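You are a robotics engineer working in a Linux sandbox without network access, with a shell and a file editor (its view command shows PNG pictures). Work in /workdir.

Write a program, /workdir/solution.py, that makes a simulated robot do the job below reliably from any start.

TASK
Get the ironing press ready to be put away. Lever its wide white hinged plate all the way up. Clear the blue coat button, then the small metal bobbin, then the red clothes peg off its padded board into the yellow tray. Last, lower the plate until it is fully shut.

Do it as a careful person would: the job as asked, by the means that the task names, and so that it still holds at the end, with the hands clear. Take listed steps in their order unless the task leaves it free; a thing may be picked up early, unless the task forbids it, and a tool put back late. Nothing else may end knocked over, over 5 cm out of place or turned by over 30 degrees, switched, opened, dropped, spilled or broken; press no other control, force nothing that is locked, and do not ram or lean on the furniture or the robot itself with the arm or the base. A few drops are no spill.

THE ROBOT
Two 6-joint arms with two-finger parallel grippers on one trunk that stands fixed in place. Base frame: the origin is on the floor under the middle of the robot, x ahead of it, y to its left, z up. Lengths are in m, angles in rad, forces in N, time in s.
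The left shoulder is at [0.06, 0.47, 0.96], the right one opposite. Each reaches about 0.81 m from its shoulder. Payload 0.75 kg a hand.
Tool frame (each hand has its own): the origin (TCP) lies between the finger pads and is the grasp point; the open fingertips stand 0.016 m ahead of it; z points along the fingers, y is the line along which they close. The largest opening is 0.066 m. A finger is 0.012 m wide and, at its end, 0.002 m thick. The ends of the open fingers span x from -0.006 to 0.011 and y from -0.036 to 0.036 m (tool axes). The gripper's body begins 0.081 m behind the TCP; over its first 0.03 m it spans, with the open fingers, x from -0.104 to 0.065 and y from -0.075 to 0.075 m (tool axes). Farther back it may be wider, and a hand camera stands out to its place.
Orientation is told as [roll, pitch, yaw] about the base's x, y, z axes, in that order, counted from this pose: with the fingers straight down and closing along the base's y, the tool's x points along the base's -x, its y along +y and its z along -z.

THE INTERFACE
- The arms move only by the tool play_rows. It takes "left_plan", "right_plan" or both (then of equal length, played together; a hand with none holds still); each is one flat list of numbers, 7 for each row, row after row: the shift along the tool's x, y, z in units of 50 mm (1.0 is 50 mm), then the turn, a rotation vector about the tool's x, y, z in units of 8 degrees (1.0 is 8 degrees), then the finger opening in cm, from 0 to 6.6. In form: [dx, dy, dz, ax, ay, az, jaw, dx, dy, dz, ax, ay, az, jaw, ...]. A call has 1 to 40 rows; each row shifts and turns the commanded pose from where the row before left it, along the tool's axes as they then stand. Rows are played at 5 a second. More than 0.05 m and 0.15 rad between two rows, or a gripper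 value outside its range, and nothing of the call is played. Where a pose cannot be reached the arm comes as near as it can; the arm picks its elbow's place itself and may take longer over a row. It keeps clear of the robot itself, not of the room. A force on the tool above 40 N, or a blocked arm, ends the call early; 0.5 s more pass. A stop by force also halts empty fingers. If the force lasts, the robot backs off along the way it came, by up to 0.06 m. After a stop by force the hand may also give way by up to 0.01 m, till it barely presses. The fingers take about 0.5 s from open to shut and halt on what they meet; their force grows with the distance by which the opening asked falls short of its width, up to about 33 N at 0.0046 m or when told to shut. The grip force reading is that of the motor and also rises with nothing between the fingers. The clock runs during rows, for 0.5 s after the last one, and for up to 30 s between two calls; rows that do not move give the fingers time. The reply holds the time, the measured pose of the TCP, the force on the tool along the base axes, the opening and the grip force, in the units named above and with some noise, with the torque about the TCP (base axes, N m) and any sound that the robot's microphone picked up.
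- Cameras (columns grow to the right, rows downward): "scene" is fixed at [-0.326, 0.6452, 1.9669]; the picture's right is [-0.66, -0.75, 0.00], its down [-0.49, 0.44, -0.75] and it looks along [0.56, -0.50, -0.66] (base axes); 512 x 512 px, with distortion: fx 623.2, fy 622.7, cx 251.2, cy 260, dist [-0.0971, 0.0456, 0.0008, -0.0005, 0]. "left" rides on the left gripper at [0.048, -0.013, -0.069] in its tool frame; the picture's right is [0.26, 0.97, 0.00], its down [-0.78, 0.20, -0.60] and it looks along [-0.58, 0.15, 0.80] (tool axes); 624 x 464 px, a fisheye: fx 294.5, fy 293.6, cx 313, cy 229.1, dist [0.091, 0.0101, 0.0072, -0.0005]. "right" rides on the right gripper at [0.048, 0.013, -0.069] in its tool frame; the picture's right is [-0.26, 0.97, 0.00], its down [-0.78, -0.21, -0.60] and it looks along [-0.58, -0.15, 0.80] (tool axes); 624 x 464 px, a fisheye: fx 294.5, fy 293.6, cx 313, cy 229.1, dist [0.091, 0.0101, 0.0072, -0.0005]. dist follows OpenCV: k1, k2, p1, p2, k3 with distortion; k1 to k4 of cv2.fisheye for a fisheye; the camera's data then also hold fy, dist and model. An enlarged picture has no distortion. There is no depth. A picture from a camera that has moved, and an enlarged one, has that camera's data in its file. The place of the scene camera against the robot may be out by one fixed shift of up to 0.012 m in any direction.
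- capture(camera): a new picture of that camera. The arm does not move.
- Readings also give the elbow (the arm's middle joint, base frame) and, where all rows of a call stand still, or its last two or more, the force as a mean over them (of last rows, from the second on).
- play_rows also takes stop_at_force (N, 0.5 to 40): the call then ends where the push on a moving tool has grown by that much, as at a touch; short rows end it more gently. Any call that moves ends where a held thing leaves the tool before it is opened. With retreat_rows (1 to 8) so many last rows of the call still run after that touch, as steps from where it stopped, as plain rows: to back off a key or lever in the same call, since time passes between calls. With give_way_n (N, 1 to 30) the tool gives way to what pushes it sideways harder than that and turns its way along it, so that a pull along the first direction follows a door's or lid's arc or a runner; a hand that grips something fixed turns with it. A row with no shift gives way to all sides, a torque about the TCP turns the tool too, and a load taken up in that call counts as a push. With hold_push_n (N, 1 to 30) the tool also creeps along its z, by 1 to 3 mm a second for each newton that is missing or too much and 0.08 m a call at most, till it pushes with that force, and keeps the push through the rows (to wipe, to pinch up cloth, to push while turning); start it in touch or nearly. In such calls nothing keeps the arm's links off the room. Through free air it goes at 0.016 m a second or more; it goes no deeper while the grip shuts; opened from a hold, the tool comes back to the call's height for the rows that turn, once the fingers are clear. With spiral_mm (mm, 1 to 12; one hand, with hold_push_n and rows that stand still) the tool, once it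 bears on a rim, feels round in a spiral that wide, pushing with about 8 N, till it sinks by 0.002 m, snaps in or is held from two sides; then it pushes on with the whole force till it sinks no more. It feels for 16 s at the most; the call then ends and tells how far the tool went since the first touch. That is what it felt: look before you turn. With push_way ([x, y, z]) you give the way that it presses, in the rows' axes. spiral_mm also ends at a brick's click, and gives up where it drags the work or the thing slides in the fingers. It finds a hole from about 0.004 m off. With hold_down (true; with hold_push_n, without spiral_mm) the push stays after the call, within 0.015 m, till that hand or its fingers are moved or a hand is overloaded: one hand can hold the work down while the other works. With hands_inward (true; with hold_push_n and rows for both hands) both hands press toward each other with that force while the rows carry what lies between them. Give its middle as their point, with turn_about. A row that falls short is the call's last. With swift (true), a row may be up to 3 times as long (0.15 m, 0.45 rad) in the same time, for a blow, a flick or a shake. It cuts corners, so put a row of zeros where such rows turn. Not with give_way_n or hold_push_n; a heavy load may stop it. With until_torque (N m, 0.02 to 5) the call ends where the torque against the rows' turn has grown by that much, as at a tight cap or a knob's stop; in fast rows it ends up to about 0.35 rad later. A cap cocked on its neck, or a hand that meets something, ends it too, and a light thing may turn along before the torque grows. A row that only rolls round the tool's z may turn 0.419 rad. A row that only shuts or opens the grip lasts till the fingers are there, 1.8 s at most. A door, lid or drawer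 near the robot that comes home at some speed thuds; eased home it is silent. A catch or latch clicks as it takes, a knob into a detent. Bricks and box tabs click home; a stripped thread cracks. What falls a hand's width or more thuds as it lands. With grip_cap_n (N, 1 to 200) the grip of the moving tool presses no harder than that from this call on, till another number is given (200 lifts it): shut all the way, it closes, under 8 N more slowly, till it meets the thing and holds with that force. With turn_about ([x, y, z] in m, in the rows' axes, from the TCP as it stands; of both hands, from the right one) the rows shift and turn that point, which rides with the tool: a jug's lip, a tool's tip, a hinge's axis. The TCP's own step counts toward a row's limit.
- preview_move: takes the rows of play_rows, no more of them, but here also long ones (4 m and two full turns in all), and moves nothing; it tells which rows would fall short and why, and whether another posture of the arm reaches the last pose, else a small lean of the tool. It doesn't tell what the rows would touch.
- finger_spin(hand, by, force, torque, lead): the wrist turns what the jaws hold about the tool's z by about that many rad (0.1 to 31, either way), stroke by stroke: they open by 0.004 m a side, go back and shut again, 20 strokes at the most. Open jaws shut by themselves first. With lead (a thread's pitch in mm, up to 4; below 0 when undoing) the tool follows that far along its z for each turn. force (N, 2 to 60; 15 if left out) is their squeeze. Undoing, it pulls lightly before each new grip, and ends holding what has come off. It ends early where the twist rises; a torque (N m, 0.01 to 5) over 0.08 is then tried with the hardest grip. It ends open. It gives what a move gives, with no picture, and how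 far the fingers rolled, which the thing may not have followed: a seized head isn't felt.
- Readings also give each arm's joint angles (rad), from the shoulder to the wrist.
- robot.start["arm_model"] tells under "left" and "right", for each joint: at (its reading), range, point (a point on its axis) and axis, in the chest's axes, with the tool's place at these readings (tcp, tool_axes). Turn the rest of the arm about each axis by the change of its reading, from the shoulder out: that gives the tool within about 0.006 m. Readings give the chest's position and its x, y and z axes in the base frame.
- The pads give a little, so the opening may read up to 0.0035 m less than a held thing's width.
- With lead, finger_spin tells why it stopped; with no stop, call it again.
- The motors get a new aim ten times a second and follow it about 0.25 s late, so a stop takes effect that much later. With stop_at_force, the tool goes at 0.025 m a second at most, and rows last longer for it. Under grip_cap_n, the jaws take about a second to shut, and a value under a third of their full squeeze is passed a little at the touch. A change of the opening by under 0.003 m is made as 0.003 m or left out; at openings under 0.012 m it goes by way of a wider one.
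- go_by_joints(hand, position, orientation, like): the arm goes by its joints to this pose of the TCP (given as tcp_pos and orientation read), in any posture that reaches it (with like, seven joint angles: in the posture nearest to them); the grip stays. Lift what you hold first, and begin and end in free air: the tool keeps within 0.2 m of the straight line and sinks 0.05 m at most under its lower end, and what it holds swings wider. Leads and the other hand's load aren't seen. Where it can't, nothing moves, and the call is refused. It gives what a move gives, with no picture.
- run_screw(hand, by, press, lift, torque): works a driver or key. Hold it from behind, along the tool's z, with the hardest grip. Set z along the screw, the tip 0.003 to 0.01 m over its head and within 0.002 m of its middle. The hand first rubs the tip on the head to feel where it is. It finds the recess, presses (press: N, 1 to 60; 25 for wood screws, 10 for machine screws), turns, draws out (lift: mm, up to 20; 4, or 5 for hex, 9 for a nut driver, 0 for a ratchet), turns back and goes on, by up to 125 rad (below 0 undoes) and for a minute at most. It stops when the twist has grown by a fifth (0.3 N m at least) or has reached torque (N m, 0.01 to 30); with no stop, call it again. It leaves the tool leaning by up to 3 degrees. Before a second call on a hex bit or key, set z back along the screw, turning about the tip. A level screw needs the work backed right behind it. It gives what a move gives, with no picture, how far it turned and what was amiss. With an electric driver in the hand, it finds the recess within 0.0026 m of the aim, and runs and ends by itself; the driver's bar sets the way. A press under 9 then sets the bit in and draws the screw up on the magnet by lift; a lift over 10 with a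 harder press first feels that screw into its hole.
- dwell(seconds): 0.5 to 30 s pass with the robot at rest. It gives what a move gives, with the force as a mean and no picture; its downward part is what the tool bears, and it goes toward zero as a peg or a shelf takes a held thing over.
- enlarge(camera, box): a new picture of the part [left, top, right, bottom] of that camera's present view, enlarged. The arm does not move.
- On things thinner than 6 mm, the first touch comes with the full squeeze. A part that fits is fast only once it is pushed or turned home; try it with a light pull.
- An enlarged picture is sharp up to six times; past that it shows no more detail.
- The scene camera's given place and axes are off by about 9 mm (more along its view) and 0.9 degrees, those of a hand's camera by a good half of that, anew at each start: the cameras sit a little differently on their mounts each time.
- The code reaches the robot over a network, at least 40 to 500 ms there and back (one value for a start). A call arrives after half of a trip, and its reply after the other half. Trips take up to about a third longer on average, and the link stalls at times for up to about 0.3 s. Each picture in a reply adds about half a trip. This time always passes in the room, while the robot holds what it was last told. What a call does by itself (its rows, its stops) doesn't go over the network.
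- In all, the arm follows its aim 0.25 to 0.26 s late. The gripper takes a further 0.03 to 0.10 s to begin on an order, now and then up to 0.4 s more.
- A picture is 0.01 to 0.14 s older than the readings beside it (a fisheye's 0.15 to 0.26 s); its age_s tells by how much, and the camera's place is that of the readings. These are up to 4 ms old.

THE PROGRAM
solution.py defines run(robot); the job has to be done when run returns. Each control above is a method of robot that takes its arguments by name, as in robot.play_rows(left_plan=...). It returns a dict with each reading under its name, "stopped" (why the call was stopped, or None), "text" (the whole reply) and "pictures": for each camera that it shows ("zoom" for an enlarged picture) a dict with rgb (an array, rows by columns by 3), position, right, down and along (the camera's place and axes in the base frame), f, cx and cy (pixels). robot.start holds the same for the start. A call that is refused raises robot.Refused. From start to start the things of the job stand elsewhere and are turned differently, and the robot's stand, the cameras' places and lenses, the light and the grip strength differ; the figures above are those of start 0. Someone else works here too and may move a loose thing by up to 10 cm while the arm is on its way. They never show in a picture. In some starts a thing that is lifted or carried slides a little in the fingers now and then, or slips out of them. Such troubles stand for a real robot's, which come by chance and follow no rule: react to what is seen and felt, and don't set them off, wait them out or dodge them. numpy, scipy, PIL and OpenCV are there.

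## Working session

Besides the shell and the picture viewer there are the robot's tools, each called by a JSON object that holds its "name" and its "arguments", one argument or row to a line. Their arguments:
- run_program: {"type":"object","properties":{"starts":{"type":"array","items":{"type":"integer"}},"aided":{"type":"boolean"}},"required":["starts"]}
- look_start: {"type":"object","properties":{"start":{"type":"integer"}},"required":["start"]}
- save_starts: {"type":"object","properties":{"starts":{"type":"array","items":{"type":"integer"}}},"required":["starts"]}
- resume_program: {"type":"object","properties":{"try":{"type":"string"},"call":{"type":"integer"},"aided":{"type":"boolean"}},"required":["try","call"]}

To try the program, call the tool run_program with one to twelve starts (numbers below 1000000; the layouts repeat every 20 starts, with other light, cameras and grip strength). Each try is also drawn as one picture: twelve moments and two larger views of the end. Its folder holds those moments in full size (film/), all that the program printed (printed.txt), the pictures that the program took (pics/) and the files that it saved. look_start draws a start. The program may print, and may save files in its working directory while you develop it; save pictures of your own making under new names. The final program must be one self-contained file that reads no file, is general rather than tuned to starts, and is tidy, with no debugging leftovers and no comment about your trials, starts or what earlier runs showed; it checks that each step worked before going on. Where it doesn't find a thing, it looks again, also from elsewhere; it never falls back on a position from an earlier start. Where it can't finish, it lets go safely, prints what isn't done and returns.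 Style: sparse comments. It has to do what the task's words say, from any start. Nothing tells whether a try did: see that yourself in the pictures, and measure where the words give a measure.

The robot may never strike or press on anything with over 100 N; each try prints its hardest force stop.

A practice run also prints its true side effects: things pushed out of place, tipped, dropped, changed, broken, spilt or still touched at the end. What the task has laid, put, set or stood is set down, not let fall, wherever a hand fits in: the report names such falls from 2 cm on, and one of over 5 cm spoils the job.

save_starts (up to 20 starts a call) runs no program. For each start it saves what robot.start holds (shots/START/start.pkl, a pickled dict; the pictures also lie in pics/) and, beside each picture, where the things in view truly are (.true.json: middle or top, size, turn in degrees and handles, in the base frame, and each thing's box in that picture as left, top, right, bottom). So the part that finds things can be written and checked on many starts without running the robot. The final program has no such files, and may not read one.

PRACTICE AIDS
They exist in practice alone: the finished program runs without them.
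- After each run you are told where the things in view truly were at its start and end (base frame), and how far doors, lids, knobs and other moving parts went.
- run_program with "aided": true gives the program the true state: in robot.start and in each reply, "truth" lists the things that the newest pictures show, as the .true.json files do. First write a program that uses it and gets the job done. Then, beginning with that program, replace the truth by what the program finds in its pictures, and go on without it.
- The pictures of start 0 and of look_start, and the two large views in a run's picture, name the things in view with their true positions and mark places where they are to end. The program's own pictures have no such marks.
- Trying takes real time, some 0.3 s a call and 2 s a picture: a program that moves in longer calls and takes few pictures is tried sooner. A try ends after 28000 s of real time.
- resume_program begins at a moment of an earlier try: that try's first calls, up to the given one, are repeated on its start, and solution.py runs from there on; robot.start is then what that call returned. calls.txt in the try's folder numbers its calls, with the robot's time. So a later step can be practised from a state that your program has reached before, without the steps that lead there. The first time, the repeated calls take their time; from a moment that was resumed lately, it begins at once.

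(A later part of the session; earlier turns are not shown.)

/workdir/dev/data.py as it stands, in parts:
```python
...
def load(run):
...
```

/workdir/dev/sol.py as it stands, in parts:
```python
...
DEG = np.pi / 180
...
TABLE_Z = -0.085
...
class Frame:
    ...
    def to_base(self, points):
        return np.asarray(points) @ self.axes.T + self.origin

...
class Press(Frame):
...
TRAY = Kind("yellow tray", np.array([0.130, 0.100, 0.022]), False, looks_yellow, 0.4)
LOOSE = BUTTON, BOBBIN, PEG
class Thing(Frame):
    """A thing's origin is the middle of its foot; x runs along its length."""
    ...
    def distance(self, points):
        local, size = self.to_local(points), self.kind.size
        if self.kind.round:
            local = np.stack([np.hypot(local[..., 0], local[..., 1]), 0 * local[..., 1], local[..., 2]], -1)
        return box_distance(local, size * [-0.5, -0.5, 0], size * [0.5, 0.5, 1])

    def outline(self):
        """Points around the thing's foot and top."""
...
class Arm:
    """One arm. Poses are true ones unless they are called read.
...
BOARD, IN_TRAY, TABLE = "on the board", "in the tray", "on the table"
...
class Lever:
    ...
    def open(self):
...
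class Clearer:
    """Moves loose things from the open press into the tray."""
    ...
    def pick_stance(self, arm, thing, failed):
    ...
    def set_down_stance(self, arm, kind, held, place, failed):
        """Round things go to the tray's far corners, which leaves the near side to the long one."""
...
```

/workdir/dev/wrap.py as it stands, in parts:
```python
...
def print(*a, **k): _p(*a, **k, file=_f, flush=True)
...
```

```bash
cd /workdir; cd dev; python - <<'EOF'
import pickle,glob,numpy as np
np.set_printoptions(precision=3,suppress=True)
for f in sorted(glob.glob('/workdir/runs/0[12]*/rec*.pkl')):
    if f.split('/')[3][:3]<'015': continue
    n,kw,r=pickle.load(open(f,'rb'))
    if 'held thing left' in (r.get('stopped') or ''):
        i=int(f[-7:-4]); print(f[14:])
        for j in range(i-5,i+2):
            n,kw,r=pickle.load(open(f[:-7]+'%03d.pkl'%j,'rb'))
            if n=='capture': print('  ',j,'capture',[t['centre'] for t in r['truth'] if t['name']=='coat button']); continue
            rows=np.array(kw.get('left_plan',kw.get('right_plan'))).reshape(-1,7)
            print('  ',j,'t',r['t'],'rows',len(rows),'step %.0fmm %.1fdeg'%(np.linalg.norm(rows[:,:3],axis=1).max()*50,np.linalg.norm(rows[:,3:6],axis=1).max()*8),'jaw',rows[0,6],r['left_tcp_pos'],r['left_width'],r['left_gripper_force'],(r['stopped'] or '')[:18],[l for l in r['text'].split('\n') if 'sound' in l or 'thud' in l])
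EOF
```

```text
019_start2/rec011.pkl
   6 capture [[0.52, -0.07, 0.887]]
   7 t 15.7 rows 7 step 14mm 0.1deg jaw 5.6000000000000005 [0.2499, 0.1956, 1.1977] 0.0661 0.0 stopped in row 5 ( []
   8 t 17.6 rows 3 step 0mm 0.0deg jaw 5.6000000000000005 [0.2498, 0.1956, 1.1978] 0.0661 0.0  []
   9 t 19.1 rows 3 step 0mm 0.0deg jaw 5.6000000000000005 [0.2498, 0.1956, 1.1978] 0.0661 0.0  []
   10 t 21.7 rows 5 step 4mm 0.2deg jaw 5.0 [0.2498, 0.1956, 1.1978] 0.0661 0.2  []
   11 t 23.9 rows 6 step 13mm 0.2deg jaw 5.0 [0.2498, 0.1957, 1.1979] 0.0661 0.2 stopped in row 4 ( []
   12 t 27.6 rows 14 step 19mm 5.7deg jaw 6.6000000000000005 [0.2498, 0.1957, 1.1979] 0.0661 0.1  []
019_start8/rec027.pkl
   22 t 40.9 rows 14 step 23mm 5.6deg jaw 5.6000000000000005 [0.2479, 0.1971, 1.1991] 0.066 0.1  []
   23 capture [[0.52, -0.02, 0.887]]
   24 t 43.1 rows 8 step 13mm 0.1deg jaw 5.6000000000000005 [0.248, 0.1971, 1.1991] 0.066 0.1 stopped in row 6 ( []
   25 t 44.4 rows 3 step 0mm 0.0deg jaw 5.6000000000000005 [0.248, 0.1971, 1.1991] 0.066 0.0  []
   26 t 46.8 rows 6 step 4mm 0.2deg jaw 5.0 [0.248, 0.1971, 1.1991] 0.066 0.1  []
   27 t 48.9 rows 6 step 13mm 0.1deg jaw 5.0 [0.248, 0.1971, 1.199] 0.066 0.0 stopped in row 4 ( []
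   28 t 52.4 rows 14 step 22mm 5.6deg jaw 6.6000000000000005 [0.248, 0.1971, 1.199] 0.066 0.0  []
019_start8/rec035.pkl
   30 t 56.4 rows 14 step 23mm 5.6deg jaw 5.6000000000000005 [0.248, 0.1971, 1.199] 0.066 0.0  []
   31 capture [[0.52, -0.02, 0.887]]
   32 t 58.7 rows 8 step 13mm 0.1deg jaw 5.6000000000000005 [0.248, 0.1972, 1.199] 0.066 0.0 stopped in row 7 ( []
   33 t 60.0 rows 3 step 0mm 0.0deg jaw 5.6000000000000005 [0.248, 0.1971, 1.199] 0.066 0.0  []
   34 t 62.2 rows 5 step 5mm 0.3deg jaw 5.0 [0.248, 0.1971, 1.199] 0.066 0.0  []
   35 t 64.7 rows 6 step 13mm 0.1deg jaw 5.0 [0.248, 0.1971, 1.199] 0.066 0.2 stopped in row 6 ( []
   36 t 68.0 rows 13 step 23mm 6.0deg jaw 6.6000000000000005 [0.248, 0.1971, 1.199] 0.066 0.0  []
019_start8/rec043.pkl
   38 t 71.9 rows 14 step 24mm 5.7deg jaw 5.6000000000000005 [0.248, 0.1971, 1.199] 0.066 0.1  []
   39 capture []
   40 t 74.1 rows 8 step 14mm 0.2deg jaw 5.6000000000000005 [0.2483, 0.197, 1.1989] 0.066 0.1 stopped in row 6 ( []
   41 t 75.4 rows 3 step 0mm 0.0deg jaw 5.6000000000000005 [0.2482, 0.1969, 1.1989] 0.066 0.1  []
   42 t 77.3 rows 6 step 4mm 0.2deg jaw 5.0 [0.2482, 0.1969, 1.1989] 0.066 0.1  []
   43 t 79.5 rows 6 step 13mm 0.1deg jaw 5.0 [0.2482, 0.1969, 1.1989] 0.066 0.1 stopped in row 5 ( []
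   44 t 83.0 rows 14 step 22mm 5.6deg jaw 6.6000000000000005 [0.2482, 0.1969, 1.1989] 0.066 0.0  []
021_start8/rec069.pkl
   64 t 99.9 rows 12 step 18mm 1.7deg jaw 0.0 [0.3973, 0.0938, 0.9288] 0.0204 15.9  []
   65 capture [[0.398, 0.097, 0.907]]
   66 t 101.8 rows 4 step 14mm 0.4deg jaw 0.0 [0.3698, 0.1237, 0.9469] 0.0204 16.1  []
   67 capture [[0.371, 0.127, 0.925]]
   68 t 104.8 rows 9 step 18mm 0.6deg jaw 0.0 [0.3962, 0.0931, 0.8527] 0.0204 16.7  []
   69 t 106.8 rows 3 step 10mm 0.3deg jaw 0.0 [0.3951, 0.0907, 0.8331] 0.0 13.9 stopped in row 3 ( []
   70 t 108.2 rows 3 step 0mm 0.0deg jaw 2.9 [0.3956, 0.0914, 0.8331] 0.0291 0.0  []
027_start45/rec086.pkl
   81 t 126.6 rows 12 step 5mm 0.6deg jaw 4.3999999999999995 [0.5823, 0.0082, 0.9046] 0.0451 0.1  []
   82 capture [[0.589, 0.005, 0.887]]
   83 t 129.0 rows 3 step 0mm 0.0deg jaw 0.0 [0.5829, 0.0094, 0.9045] 0.0203 16.0  []
   84 t 130.2 rows 3 step 0mm 0.0deg jaw 0.0 [0.5829, 0.0094, 0.9045] 0.0203 15.8  []
   85 t 132.5 rows 8 step 11mm 0.9deg jaw 0.0 [0.567, 0.0088, 0.9273] 0.0203 15.8  []
   86 t 138.3 rows 29 step 17mm 3.9deg jaw 0.0 [0.4256, 0.1272, 0.9325] 0.0 0.1 stopped in row 18  ['heard: thud']
   87 t 139.2 rows 1 step 4mm 0.9deg jaw 0.0 [0.4252, 0.1274, 0.932] 0.0 0.1  []
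027_start45/rec107.pkl
   102 t 164.5 rows 14 step 12mm 0.9deg jaw 0.0 [0.3498, 0.0661, 0.9308] 0.0203 16.1  []
   103 t 168.7 rows 11 step 19mm 2.2deg jaw 0.0 [0.3988, 0.1863, 0.9326] 0.0203 16.4  []
   104 capture [[0.4, 0.188, 0.916]]
   105 t 170.7 rows 4 step 16mm 0.2deg jaw 0.0 [0.3666, 0.2124, 0.9535] 0.0203 16.3  []
   106 capture [[0.368, 0.214, 0.937]]
   107 t 173.7 rows 9 step 19mm 0.2deg jaw 0.0 [0.3974, 0.1824, 0.8851] 0.0 0.0 stopped in row 7 ( []
   108 t 174.5 rows 1 step 1mm 0.6deg jaw 0.0 [0.3973, 0.1823, 0.8851] 0.0 0.1  []
```

```bash
cd /workdir; grep -a -A6 "metal bobbin left -23 48\|red clothes peg left 0 28" runs/027_start45/log.txt | cut -c1-130; grep -a -A6 "button left -47 36" runs/027_start48/log.txt | cut -c1-130; cd dev; cat > t56.py <<'EOF'
from data import *
import sol, sys
from multiprocessing import Pool
sol.print=lambda *a,**k:None
start=pickle.load(open('/workdir/runs/026_start50/rec000.pkl','rb'))[2]
class R: pass
R.start=start
def f(seed):
    rng=np.random.default_rng(seed); px,py=rng.choice([.53,.58]),rng.choice([-.09,-.04,.01])
    press=Press([px,py,.885],0.0,60*DEG); arms=[Arm(R,'left'),Arm(R,'right')]; c=Clearer(arms,press); s=c.scene
    s.tray=Thing(TRAY,press.to_base([rng.uniform(-.215,-.19),rng.uniform(.13,.3),TABLE_Z]),np.pi/2)
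    home=[(-.06,.02),(-.07,.1),(-.085,.19)]; k=seed%3
    for j in range(k,3): s.things[LOOSE[j].name]=Thing(LOOSE[j],press.to_base([*home[j],0]),np.pi/2)
    while True:
        a,d=rng.uniform(0,2*np.pi),rng.uniform(.05,.1); p=np.array(home[k])+d*np.array([np.cos(a),np.sin(a)])
        t=Thing(LOOSE[k],press.to_base([*p,0]),np.pi/2+rng.uniform(-.5,.5))
        if p[0]>-.125 and p[1]<.27 and all(o.distance(t.outline()).min()>.005 for n,o in s.things.items() if n!=t.kind.name): break
    s.things[t.kind.name]=t
    for arm in arms:
        st=c.pick_stance(arm,t,[])
        if st: break
    cost=s.cost; down=None
    if st:
        s.things.pop(t.kind.name); down='tray' if c.set_down_stance(arm,t.kind,st,IN_TRAY,[]) else 'board' if c.set_down_stance(arm,t.kind,st,BOARD,[]) else None
    return k,px,py,p*1000,st and arm.hand,st and round(st.lean/DEG),cost,down
with Pool(4) as P: res=P.map(f,range(int(sys.argv[1])))
for k in range(3):
    r=[x for x in res if x[0]==k]; print(LOOSE[k].name,len(r),'none',sum(x[4] is None for x in r),'right',sum(x[4]=='right' for x in r),'cost>4',sum(4<x[6]<99 for x in r))
    for x in r:
        if x[4]!='left' or x[6]>4 or x[7]!='tray': print('   ',x[1],x[2],x[3],x[4],x[5],'%.1f'%x[6],x[7])
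EOF
timeout 550 python t56.py 360
```

```text
metal bobbin left -23 48 2.5
   hover (np.int64(15), np.float64(0.9986103320106898)) [0.76, 0.74, 1.09, -0.52, 0.54, 0.7]
      metal bobbin None None true [ 26. 133.   6.]
   view (-0.26, 0.22, 0.16) (np.int64(47), np.float64(0.33520772397401205))
      tray [-203.6  301.6  -85. ] 90.0 deg score 0.51 seen 1.00
      blue coat button None None true [-184.  276.  -79.]
      metal bobbin [ 27.4 133.2   0. ] 0.77 on the board yaw 0 true [ 26. 133.   6.]
--
red clothes peg left 0 28 1.0
   hover (np.int64(15), np.float64(0.5179292714996275)) [0.81, 0.75, 0.92, -0.38, 1.13, 0.91]
      red clothes peg None None true [ -9. 253.   5.]
   view (-0.26, 0.22, 0.16) (np.int64(53), np.float64(0.2203707845334695))
      tray [-206.7  305.   -85. ] -89.2 deg score 0.46 seen 1.00
      blue coat button None None true [-184.  277.  -79.]
      metal bobbin [-189.7  333.8  -81. ] 0.75 in the tray yaw 0 true [-189.  334.  -75.]
blue coat button left -47 36 0.8
   hover (np.int64(22), np.float64(0.8124841811225837)) [0.81, 0.79, 0.94, 0.03, 0.76, -0.03]
      blue coat button None None true [-119.   58.    2.]
   view (-0.26, 0.22, 0.16) (np.int64(48), np.float64(0.3700115206738561))
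      tray [-203.3  167.8  -85. ] -88.7 deg score 0.91 seen 1.00
      blue coat button [-118.3   56.4    0. ] 0.95 on the board yaw 0 true [-119.   58.    2.]
      metal bobbin [-66.   98.9   0. ] 0.75 on the board yaw 0 true [-70. 100.   6.]
blue coat button 120 none 0 right 4 cost>4 16
    0.58 -0.04 [30.2 29.4] left 52 4.3 tray
    0.53 -0.09 [33.  14.4] left 52 4.4 tray
    0.58 -0.09 [-98.8 -68.5] left 52 5.7 tray
    0.53 -0.09 [  0.7 -29.4] left 52 5.1 tray
    0.58 -0.04 [  9.3 -35.5] left 52 6.6 tray
    0.58 -0.09 [  7.8 -41.8] right 44 1.7 tray
    0.58 -0.04 [ 26.3 -15.2] left 52 6.0 tray
    0.58 -0.09 [-40.4 -26.3] left 52 5.9 tray
    0.58 -0.04 [ 27.  -12.8] left 52 5.8 tray
    0.53 -0.09 [-32.1 -55.1] left 52 5.3 tray
    0.58 -0.04 [-37.1 -72.6] left 52 5.7 tray
    0.58 -0.04 [-37.2 -68.3] left 52 4.9 tray
    0.58 -0.04 [ 14.6 -20.3] left 52 4.8 tray
    0.58 -0.09 [-76.7 -66.8] right 12 0.0 tray
    0.53 -0.09 [  9.9 -49.6] right 44 1.9 tray
    0.58 -0.09 [ 3.3 38.5] left 52 4.4 tray
    0.53 -0.09 [  8.4 -17.1] left 52 4.1 tray
    0.58 -0.09 [  2.6 -56.1] right 40 1.6 tray
    0.58 -0.04 [29.1 -3.8] left 52 4.9 tray
    0.58 -0.09 [-4.5 19.3] left 48 6.5 tray
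metal bobbin 120 none 0 right 0 cost>4 0
red clothes peg 120 none 0 right 0 cost>4 7
    0.58 -0.04 [ 13.6 193.6] left 48 8.9 tray
    0.53 0.01 [-23.  123.2] left 52 4.3 tray
    0.58 0.01 [-39.3 129.1] left 32 6.1 tray
    0.53 -0.04 [  7.6 223.6] left 48 5.7 tray
    0.53 -0.09 [-16.4 195.7] left 52 4.8 tray
    0.58 0.01 [  5.3 153.4] left 52 6.0 tray
    0.58 -0.04 [-54.  147.4] left 52 4.4 tray
```

```bash
cd /workdir && ls && wc -l src/*.py && cat src/g_clear.py
```

```text
dev
log.txt
pics
runs
shots
solution.py
src
start0
  112 src/a_geom.py
  146 src/b_view.py
  188 src/c_press.py
  106 src/c_things.py
  240 src/d_arm.py
  152 src/e_scene.py
  184 src/f_job.py
  276 src/g_clear.py
   40 src/z_run.py
 1444 total
CARRY_HEIGHT = 0.028
LEANS = np.arange(0, 53, 4) * DEG
# Hand, place in the press's frame, heading and lean.
VIEWPOINTS = (("left", (-0.26, 0.22, 0.16), -35, 10), ("left", (-0.20, 0.10, 0.14), -20, 15),
              ("left", (-0.22, 0.28, 0.14), -55, 10), ("left", (-0.34, 0.28, 0.16), -45, 0),
              ("right", (-0.24, -0.15, 0.16), 35, 10))


def is_sure(thing):
    return thing.score > thing.kind.least_score + 0.18


def shunning(failed, choices):
    """Raise the cost of the stances that are like one that has failed."""
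    def alike(a, b):
        return np.linalg.norm(a.point - b.point) < 0.015 and np.cos(a.heading - b.heading) > np.cos(18 * DEG)
    return [(stance, cost + 1.2 * sum(alike(stance, other) for other in failed)) for stance, cost in choices]


def gape(kind):
    return kind.size[1] + (0.022 if kind.round else 0.032)


class Clearer:
    """Moves loose things from the open press into the tray."""

    def __init__(self, arms, press):
        self.arms, self.press, self.scene = {arm.hand: arm for arm in arms}, press, Scene(press)
        self.stowed = set()

    def make_way(self, arm):
        for other in self.arms.values():
            if other is not arm and other.side * other.pose[0][1] < 0.33:
                other.go((np.array([0.28, other.side * 0.4, 1.16]), leaning(-other.side * 20 * DEG, 10 * DEG)))

    def look(self, arm):
        view = arm.view()
        arm.calibrate(view, self.press)
        return view

    def views(self):
        """Pictures of the board and the tray, each from another place."""
        for hand, place, heading, lean in VIEWPOINTS:
            arm = self.arms[hand]
            self.make_way(arm)
            arm.jaw = OPEN
            arm.go((self.press.to_base(place), leaning(self.press.yaw + heading * DEG, lean * DEG)))
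            view = self.look(arm)
            print('   view', place, fit_error.n)  #dbg
            self.scene.search_tray(view)
            if self.scene.tray:
                yield view
        if not self.scene.tray:
            raise Trouble("the tray was not found")

    def find(self, kind):
        """Look where the thing should be, then elsewhere; note on the way where the others lie."""
        scene, strays, found = self.scene, [], None
        for view in self.views():
            known = scene.things.get(kind.name)
            for other in LOOSE:
                thing = scene.search(view, other, IN_TRAY if other.name in self.stowed else BOARD)
                thing = thing and scene.search_near(view, thing, 0.01)
                self.tell(other, thing)  #dbg
                if thing:
                    scene.things[other.name] = thing
            if scene.things.get(kind.name) is not known:
                return scene.things[kind.name]
            for thing in filter(None, [scene.search(view, kind, place) for place in LEVELS]):
                self.tell(kind, thing)  #dbg
                if is_sure(thing) or any(s.distance(thing.origin) < 0.005 for s in strays):
                    found = max(found or thing, thing, key=lambda t: t.score)
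                strays.append(thing)
            if found and kind.name not in self.stowed:
                break
        return found

    def tell(self, kind, thing):  #dbg
        truth = self.arms['left'].robot.truth; name = {BUTTON.name: 'coat button', BOBBIN.name: 'empty bobbin', PEG.name: 'clothes peg'}[kind.name]  #dbg
        true = (np.array(truth[name]['centre']) - truth['ironing press plate']['pivot'] + HINGE) * 1000 if name in truth else []  #dbg
        print('     ', kind.name, thing and self.press.to_local(thing.origin) * 1000, thing and '%.2f %s yaw %.0f' % (thing.score, self.scene.place_at(thing.origin), thing.yaw / DEG), 'true', true)  #dbg
  #dbg
    def pick_stance(self, arm, thing, failed):
        ahead = arm.heading_to(thing.origin)
        if thing.kind.round:
            headings = [(ahead + turn, 0.0) for turn in np.arange(-90, 91, 15) * DEG]
        else:
            headings = [(thing.yaw + end + skew * DEG, 0.15 * abs(skew))
                        for end in (0, np.pi) for skew in range(-30, 31, 10)]
        choices = [(Stance(thing.origin, heading, lean), cost + 2 * abs(lean - 12 * DEG) + 1 - np.cos(heading - ahead))
                   for heading, cost in headings for lean in LEANS]
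        place = self.scene.place_at(thing.origin)
        return self.scene.best_stance(arm, thing.kind, place, gape(thing.kind), shunning(failed, choices))

    def set_down_stance(self, arm, kind, held, place, failed):
        """Round things go to the tray's far corners, which leaves the near side to the long one."""
        if place == IN_TRAY:
            spots = level_grid([-0.034, -0.025, -0.012, 0, 0.012, 0.025, 0.034], [-0.019, -0.011, 0, 0.011, 0.019])
            spots = spots.reshape(-1, 3)
            away = spots @ self.scene.tray.axes.T @ self.press.axes[:, 0]
            costs = 3 - 50 * np.abs(spots)[:, 0] - 70 * away if kind.round else 0 * away
            spots = self.scene.tray.to_base(spots)
        else:
            spots = self.press.to_base([[x, y, 0] for x in (-0.10, -0.06) for y in (-0.04, 0, 0.04, 0.08, 0.12)])
            costs = np.zeros(len(spots))
        spots[:, 2] = self.scene.level(place)
        ahead = arm.heading_to(spots.mean(0))
        choices = [(Stance(spot, ahead + turn, lean),
                    cost + 80 * kind.size[0] * abs(lean - held.lean) + (1 - np.cos(turn)) / 2)
                   for spot, cost in zip(spots, costs) for turn in np.arange(-75, 76, 15) * DEG for lean in LEANS[::2]
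                   if abs(lean - held.lean) < 33 * DEG]
        load = Thing(kind, np.zeros(3), 0.0).outline() @ leaning(0, held.lean) + bite(held.lean)
        return self.scene.best_stance(arm, kind, place, kind.size[1] + 0.004, shunning(failed, choices), load)

    def raised(self, pose, height):
        """The pose with its tips this high above the board, drawn back where the plate is in the way."""
        above = shifted(pose, Z * (height - self.press.to_local(pose[0] + pose[1] @ [TIP_NEAR, 0, TIP_Z])[2]))
        lack = max(min(self.scene.headroom(pose), 0.025) - self.scene.headroom(above), 0)
        return shifted(above, -self.press.axes[:, 0] * lack / np.sin(self.press.angle))

    def before_plate(self, pose):
        """The pose drawn back to the board's front edge, where the hand can turn freely."""
        return shifted(pose, -self.press.axes[:, 0] * max(self.press.to_local(pose[0])[0] + BOARD_X - 0.02, 0))

    def clear_above(self, arm):
        above = self.raised(arm.pose, CARRY_HEIGHT)
        return above if above[0][2] > arm.pose[0][2] else arm.pose

    def pick(self, arm, thing, stance, least_width):
        """Come down around the thing, centre on it and pinch it; return the stance, or None if that failed."""
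        kind, scene, place, level = thing.kind, self.scene, self.scene.place_at(thing.origin), thing.origin[2]
        self.make_way(arm)
        arm.jaw = gape(kind)
        above = self.raised(standing(stance), CARRY_HEIGHT)
        if not arm.go(shifted(self.before_plate(above), 0.03 * Z), above,
                      self.raised(standing(stance), LEVELS[place] + CARRY_HEIGHT), within=0.004):
            return None
        hover, hover_angles = self.look(arm), arm.angles
        print('   hover', fit_error.n, np.round(arm.angles, 2).tolist())  #dbg
        skew, miss = stance.heading - thing.yaw, np.zeros(3)
        thing = scene.search_near(hover, thing, 0.02)
        self.tell(kind, thing)  #dbg
        for leeway in (1, 1, 1.5, 2):
            if thing is None:
                return None
            turn = 0.0 if kind.round else (thing.yaw + skew - stance.heading + np.pi / 2) % np.pi - np.pi / 2
            stance = Stance(thing.origin, stance.heading + turn * (abs(turn) > 4 * DEG), stance.lean)
            if abs(turn) > 25 * DEG or not arm.touch_down(shifted(standing(stance), -miss), level, 0.009):
                return None
            arm.feel(Z, level - arm.lowest_tip(), 0.0005)
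            hover.error = arm.effect(hover_angles) @ arm.bias
            close, thing = (scene.search_near(view, thing, 0.02) for view in (arm.view(), hover))
            self.tell(kind, close)  #dbg
            if close and (is_sure(close) or thing is None or np.linalg.norm(close.origin - thing.origin) < 0.006):
                thing = close
            self.tell(kind, thing)  #dbg
            if thing:
                tcp, axes = arm.pose
                landed = np.r_[(tcp + axes @ bite(stance.lean))[:2], level]
                along, across, _ = (thing.origin - landed) @ rot(Z * stance.heading)
                print('   landed: along %.1f across %.1f' % (along * 1000, across * 1000), 'miss', (landed - stance.point) * 1000)  #dbg
                if abs(along) < leeway * (0.0022 if kind.round else 0.004) and abs(across) < leeway * 0.003:
                    arm.set_jaw(0.0, grip_cap_n=18)
                    print('   width', arm.width)  #dbg
                    return stance if least_width < arm.width < kind.size[1] + 0.008 else None
                miss += 0.5 * (landed - stance.point)
        return None

    def carry(self, arm, stance):
        """Bring the held thing over a stance, keeping low."""
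        start, hover = self.clear_above(arm), self.raised(standing(stance), CARRY_HEIGHT)
        return arm.go(start, self.before_plate(start), self.before_plate(hover), hover, step=0.02)

    def tray_stayed(self, arm, tray):
        """Look for the tray with a full hand, which stays level; tell whether it is where it was."""
        tcp, axes = arm.pose
        for back, rise in ((0, 0), (0.04, 0.02), (0.10, 0.06)):
            if back:
                arm.go((tcp + back * unit(axes[:, 0] * [1, 1, 0]) + rise * Z, axes), step=0.02)
            if self.scene.search_tray(self.look(arm)):
                break
        now = self.scene.tray
        return np.linalg.norm(now.origin - tray.origin) < 0.006 and abs(np.sin(now.yaw - tray.yaw)) < 0.1

    def over_tray(self, arm, thing):
        """Whether the floor around the held thing is yellow."""
        view = arm.view()
        ring = thing.origin + 0.017 * rot(np.outer(np.arange(0, 2 * np.pi, 0.1), Z)) @ X
        sight = ring + np.linspace(0, 0.2, 6)[:, None, None] * (view.camera()[0] - ring)
        bare = np.min([other.distance(sight) for other in (thing, *self.scene.things.values())], (0, 1)) > 0.003
        pixels = view.project(ring)
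        yellow = looks_yellow(sample(view.rgb, pixels))[bare & (sample(view.free(), pixels) > 0.99)]
        print('   yellow %.2f of %d' % (yellow.sum() / max(len(yellow), 1), len(yellow)))  #dbg
        return yellow.sum() >= 0.4 * len(yellow)

    def deliver(self, arm, kind, held):
        """Set the held thing down in the tray, or else on the board; tell whether it went into the tray."""
        scene, failed = self.scene, []
        scene.things.pop(kind.name, None)
        arm.go(shifted(arm.pose, 0.006 * Z), self.raised(standing(held), CARRY_HEIGHT), step=0.012)
        for attempt in range(8):
            if arm.empty:
                print('   LOST IT')  #dbg
                return False
            place, stance = IN_TRAY, attempt < 6 and self.set_down_stance(arm, kind, held, IN_TRAY, failed)
            if not stance:
                place, stance = BOARD, self.set_down_stance(arm, kind, held, BOARD, failed)
            if not stance:
                place, stance = scene.place_at(held.point), held
            print('   set down', place, self.press.to_local(stance.point) * 1000, scene.tray.to_local(stance.point)[:2] * 1000, '%.0f %.0f %.1f' % (stance.heading / DEG, stance.lean / DEG, scene.cost), arm.width)  #dbg
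            if not self.carry(arm, stance) or (place == IN_TRAY and not self.tray_stayed(arm, scene.tray)) or arm.empty:
                continue
            pose = standing(stance)
            if not arm.go(self.raised(pose, CARRY_HEIGHT), self.raised(pose, LEVELS[place] + CARRY_HEIGHT), step=0.02):
                continue
            landed = arm.touch_down(pose, stance.point[2], 0.005 + 0.002 * attempt)
            print('   down', landed, arm.width, np.round(arm.angles, 2).tolist())  #dbg
            thing = Thing(kind, stance.point, stance.heading)
            if landed and not arm.empty and (place != IN_TRAY or self.over_tray(arm, thing)):
                self.release(arm, kind)
                scene.things[kind.name] = thing
                return place == IN_TRAY
            failed.append(stance)
        return False

    def release(self, arm, kind):
        arm.push([arm.pose], [-2 * Z])
        arm.set_jaw(max(arm.width, kind.size[1]) + 0.007)
        arm.go(shifted(arm.pose, 0.008 * Z), step=0.008)

    def move(self, arm, thing, stance, least_width):
        """Pick a thing and deliver it; tell whether that worked. What is still held after a failure is put back."""
        held = None
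        try:
            held = self.pick(arm, thing, stance, least_width)
            return held and self.deliver(arm, thing.kind, held)
        finally:
            if held and arm.jaw == 0.0 and not arm.empty:
                self.carry(arm, held)
                arm.touch_down(standing(held), held.point[2], np.inf)
            if arm.jaw == 0.0:
                self.release(arm, thing.kind)
            above = self.clear_above(arm)
            arm.go(above, shifted(self.before_plate(above), 0.02 * Z), step=0.02)

    def stow(self, kind):
        """Bring one thing into the tray, and see that it lies there."""
        failed = []
        for attempt in itertools.count():
            thing = self.find(kind)
            if thing is None and kind.name not in self.stowed:
                raise Trouble("the %s was not found" % kind.name)
            if thing is None or self.scene.place_at(thing.origin) == IN_TRAY:
                self.stowed.add(kind.name)
                return
            if attempt == 10:
                raise Trouble("the %s could not be moved" % kind.name)
            self.stowed.discard(kind.name)
            for arm in self.arms.values():
                stance = self.pick_stance(arm, thing, failed)
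                if stance:
                    break
            else:
                raise Trouble("the %s lies out of reach" % kind.name)
            print(kind.name, arm.hand, '%.0f %.0f %.1f' % (stance.heading / DEG, stance.lean / DEG, self.scene.cost))  #dbg
            if self.move(arm, thing, stance, (0.7 if attempt < 3 else 0.3) * kind.size[1]):
                self.stowed.add(kind.name)
            else:
                failed.append(stance)

    def confirm(self):
        """Before the plate comes down, see that the earlier things still lie in the tray."""
        for kind in LOOSE[:-1]:
            self.stow(kind)
```

```bash
cd /workdir && cat dev/inject.py && cat dev/binj.sh dev/build.sh
```

```text
# dev only: the robot itself stages troubles so that the recovery can be tested
MODES = __MODES__
_rng, _plan = None, {}
_sds, _carry, _deliver = Clearer.set_down_stance, Clearer.carry, Clearer.deliver
def deliver(s, arm, kind, held):
    global _rng
    _rng = _rng or np.random.default_rng(int(abs(s.press.origin[0]) * 1e9) % 100000)
    if kind.name not in _plan:
        _plan[kind.name] = _rng.choice(MODES); print('INJECT', kind.name, _plan[kind.name])
    s._kind = kind
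    return _deliver(s, arm, kind, held)
def sds(s, arm, kind, held, place, failed):
    if _plan.get(kind.name) != 'deep': return _sds(s, arm, kind, held, place, failed)
    if place == IN_TRAY: return None
    _plan[kind.name] = None
    for reach in (0.10, 0.10, 0.10, 0.09, 0.08, 0.07):
        a = _rng.uniform(-50, 50) * DEG
        spot = held.point + reach * np.array([np.cos(a), np.sin(a), 0])
        ahead = arm.heading_to(spot)
        ch = [(Stance(spot, ahead + t, l), 80 * kind.size[0] * abs(l - held.lean) + (1 - np.cos(t)) / 2) for t in np.arange(-90, 91, 15) * DEG for l in LEANS if abs(l - held.lean) < 40 * DEG]
        st = s.scene.best_stance(arm, kind, BOARD, kind.size[1] + 0.004, ch, Thing(kind, np.zeros(3), 0.0).outline() @ leaning(0, held.lean) + bite(held.lean))
        print('INJECT spot', s.press.to_local(spot) * 1000, st is not None)
        if st: return st
    return _sds(s, arm, kind, held, place, failed)
def carry(s, arm, stance):
    if _plan.get(s._kind.name) == 'drop':
        _plan[s._kind.name] = None
        a, b = s.before_plate(s.clear_above(arm)), s.raised(standing(stance), CARRY_HEIGHT)
        f = _rng.uniform(0.0, 1.0); arm.go(s.clear_above(arm), a, nudged(a, f * difference(b, a)), step=0.02)
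        print('INJECT drop at', s.press.to_local(arm.pose[0] + arm.pose[1] @ bite(stance.lean)) * 1000)
        arm.set_jaw(0.03); arm.set_jaw(0.0)
    return _carry(s, arm, stance)
Clearer.set_down_stance, Clearer.carry, Clearer.deliver = sds, carry, deliver
#!/bin/bash
cd /workdir; bash dev/build.sh dev; sed "s/__MODES__/$1/" dev/inject.py >> solution.py
#!/bin/bash
# usage: build.sh [dev]  -> solution.py
cd /workdir
cat src/*.py > dev/sol.py
if [ "$1" = "dev" ]; then cat dev/sol.py dev/wrap.py > solution.py; else grep -v '#dbg$' dev/sol.py | cat -s > /tmp/s.py; grep -v '#dbg$' dev/sol.py > solution.py; fi
```

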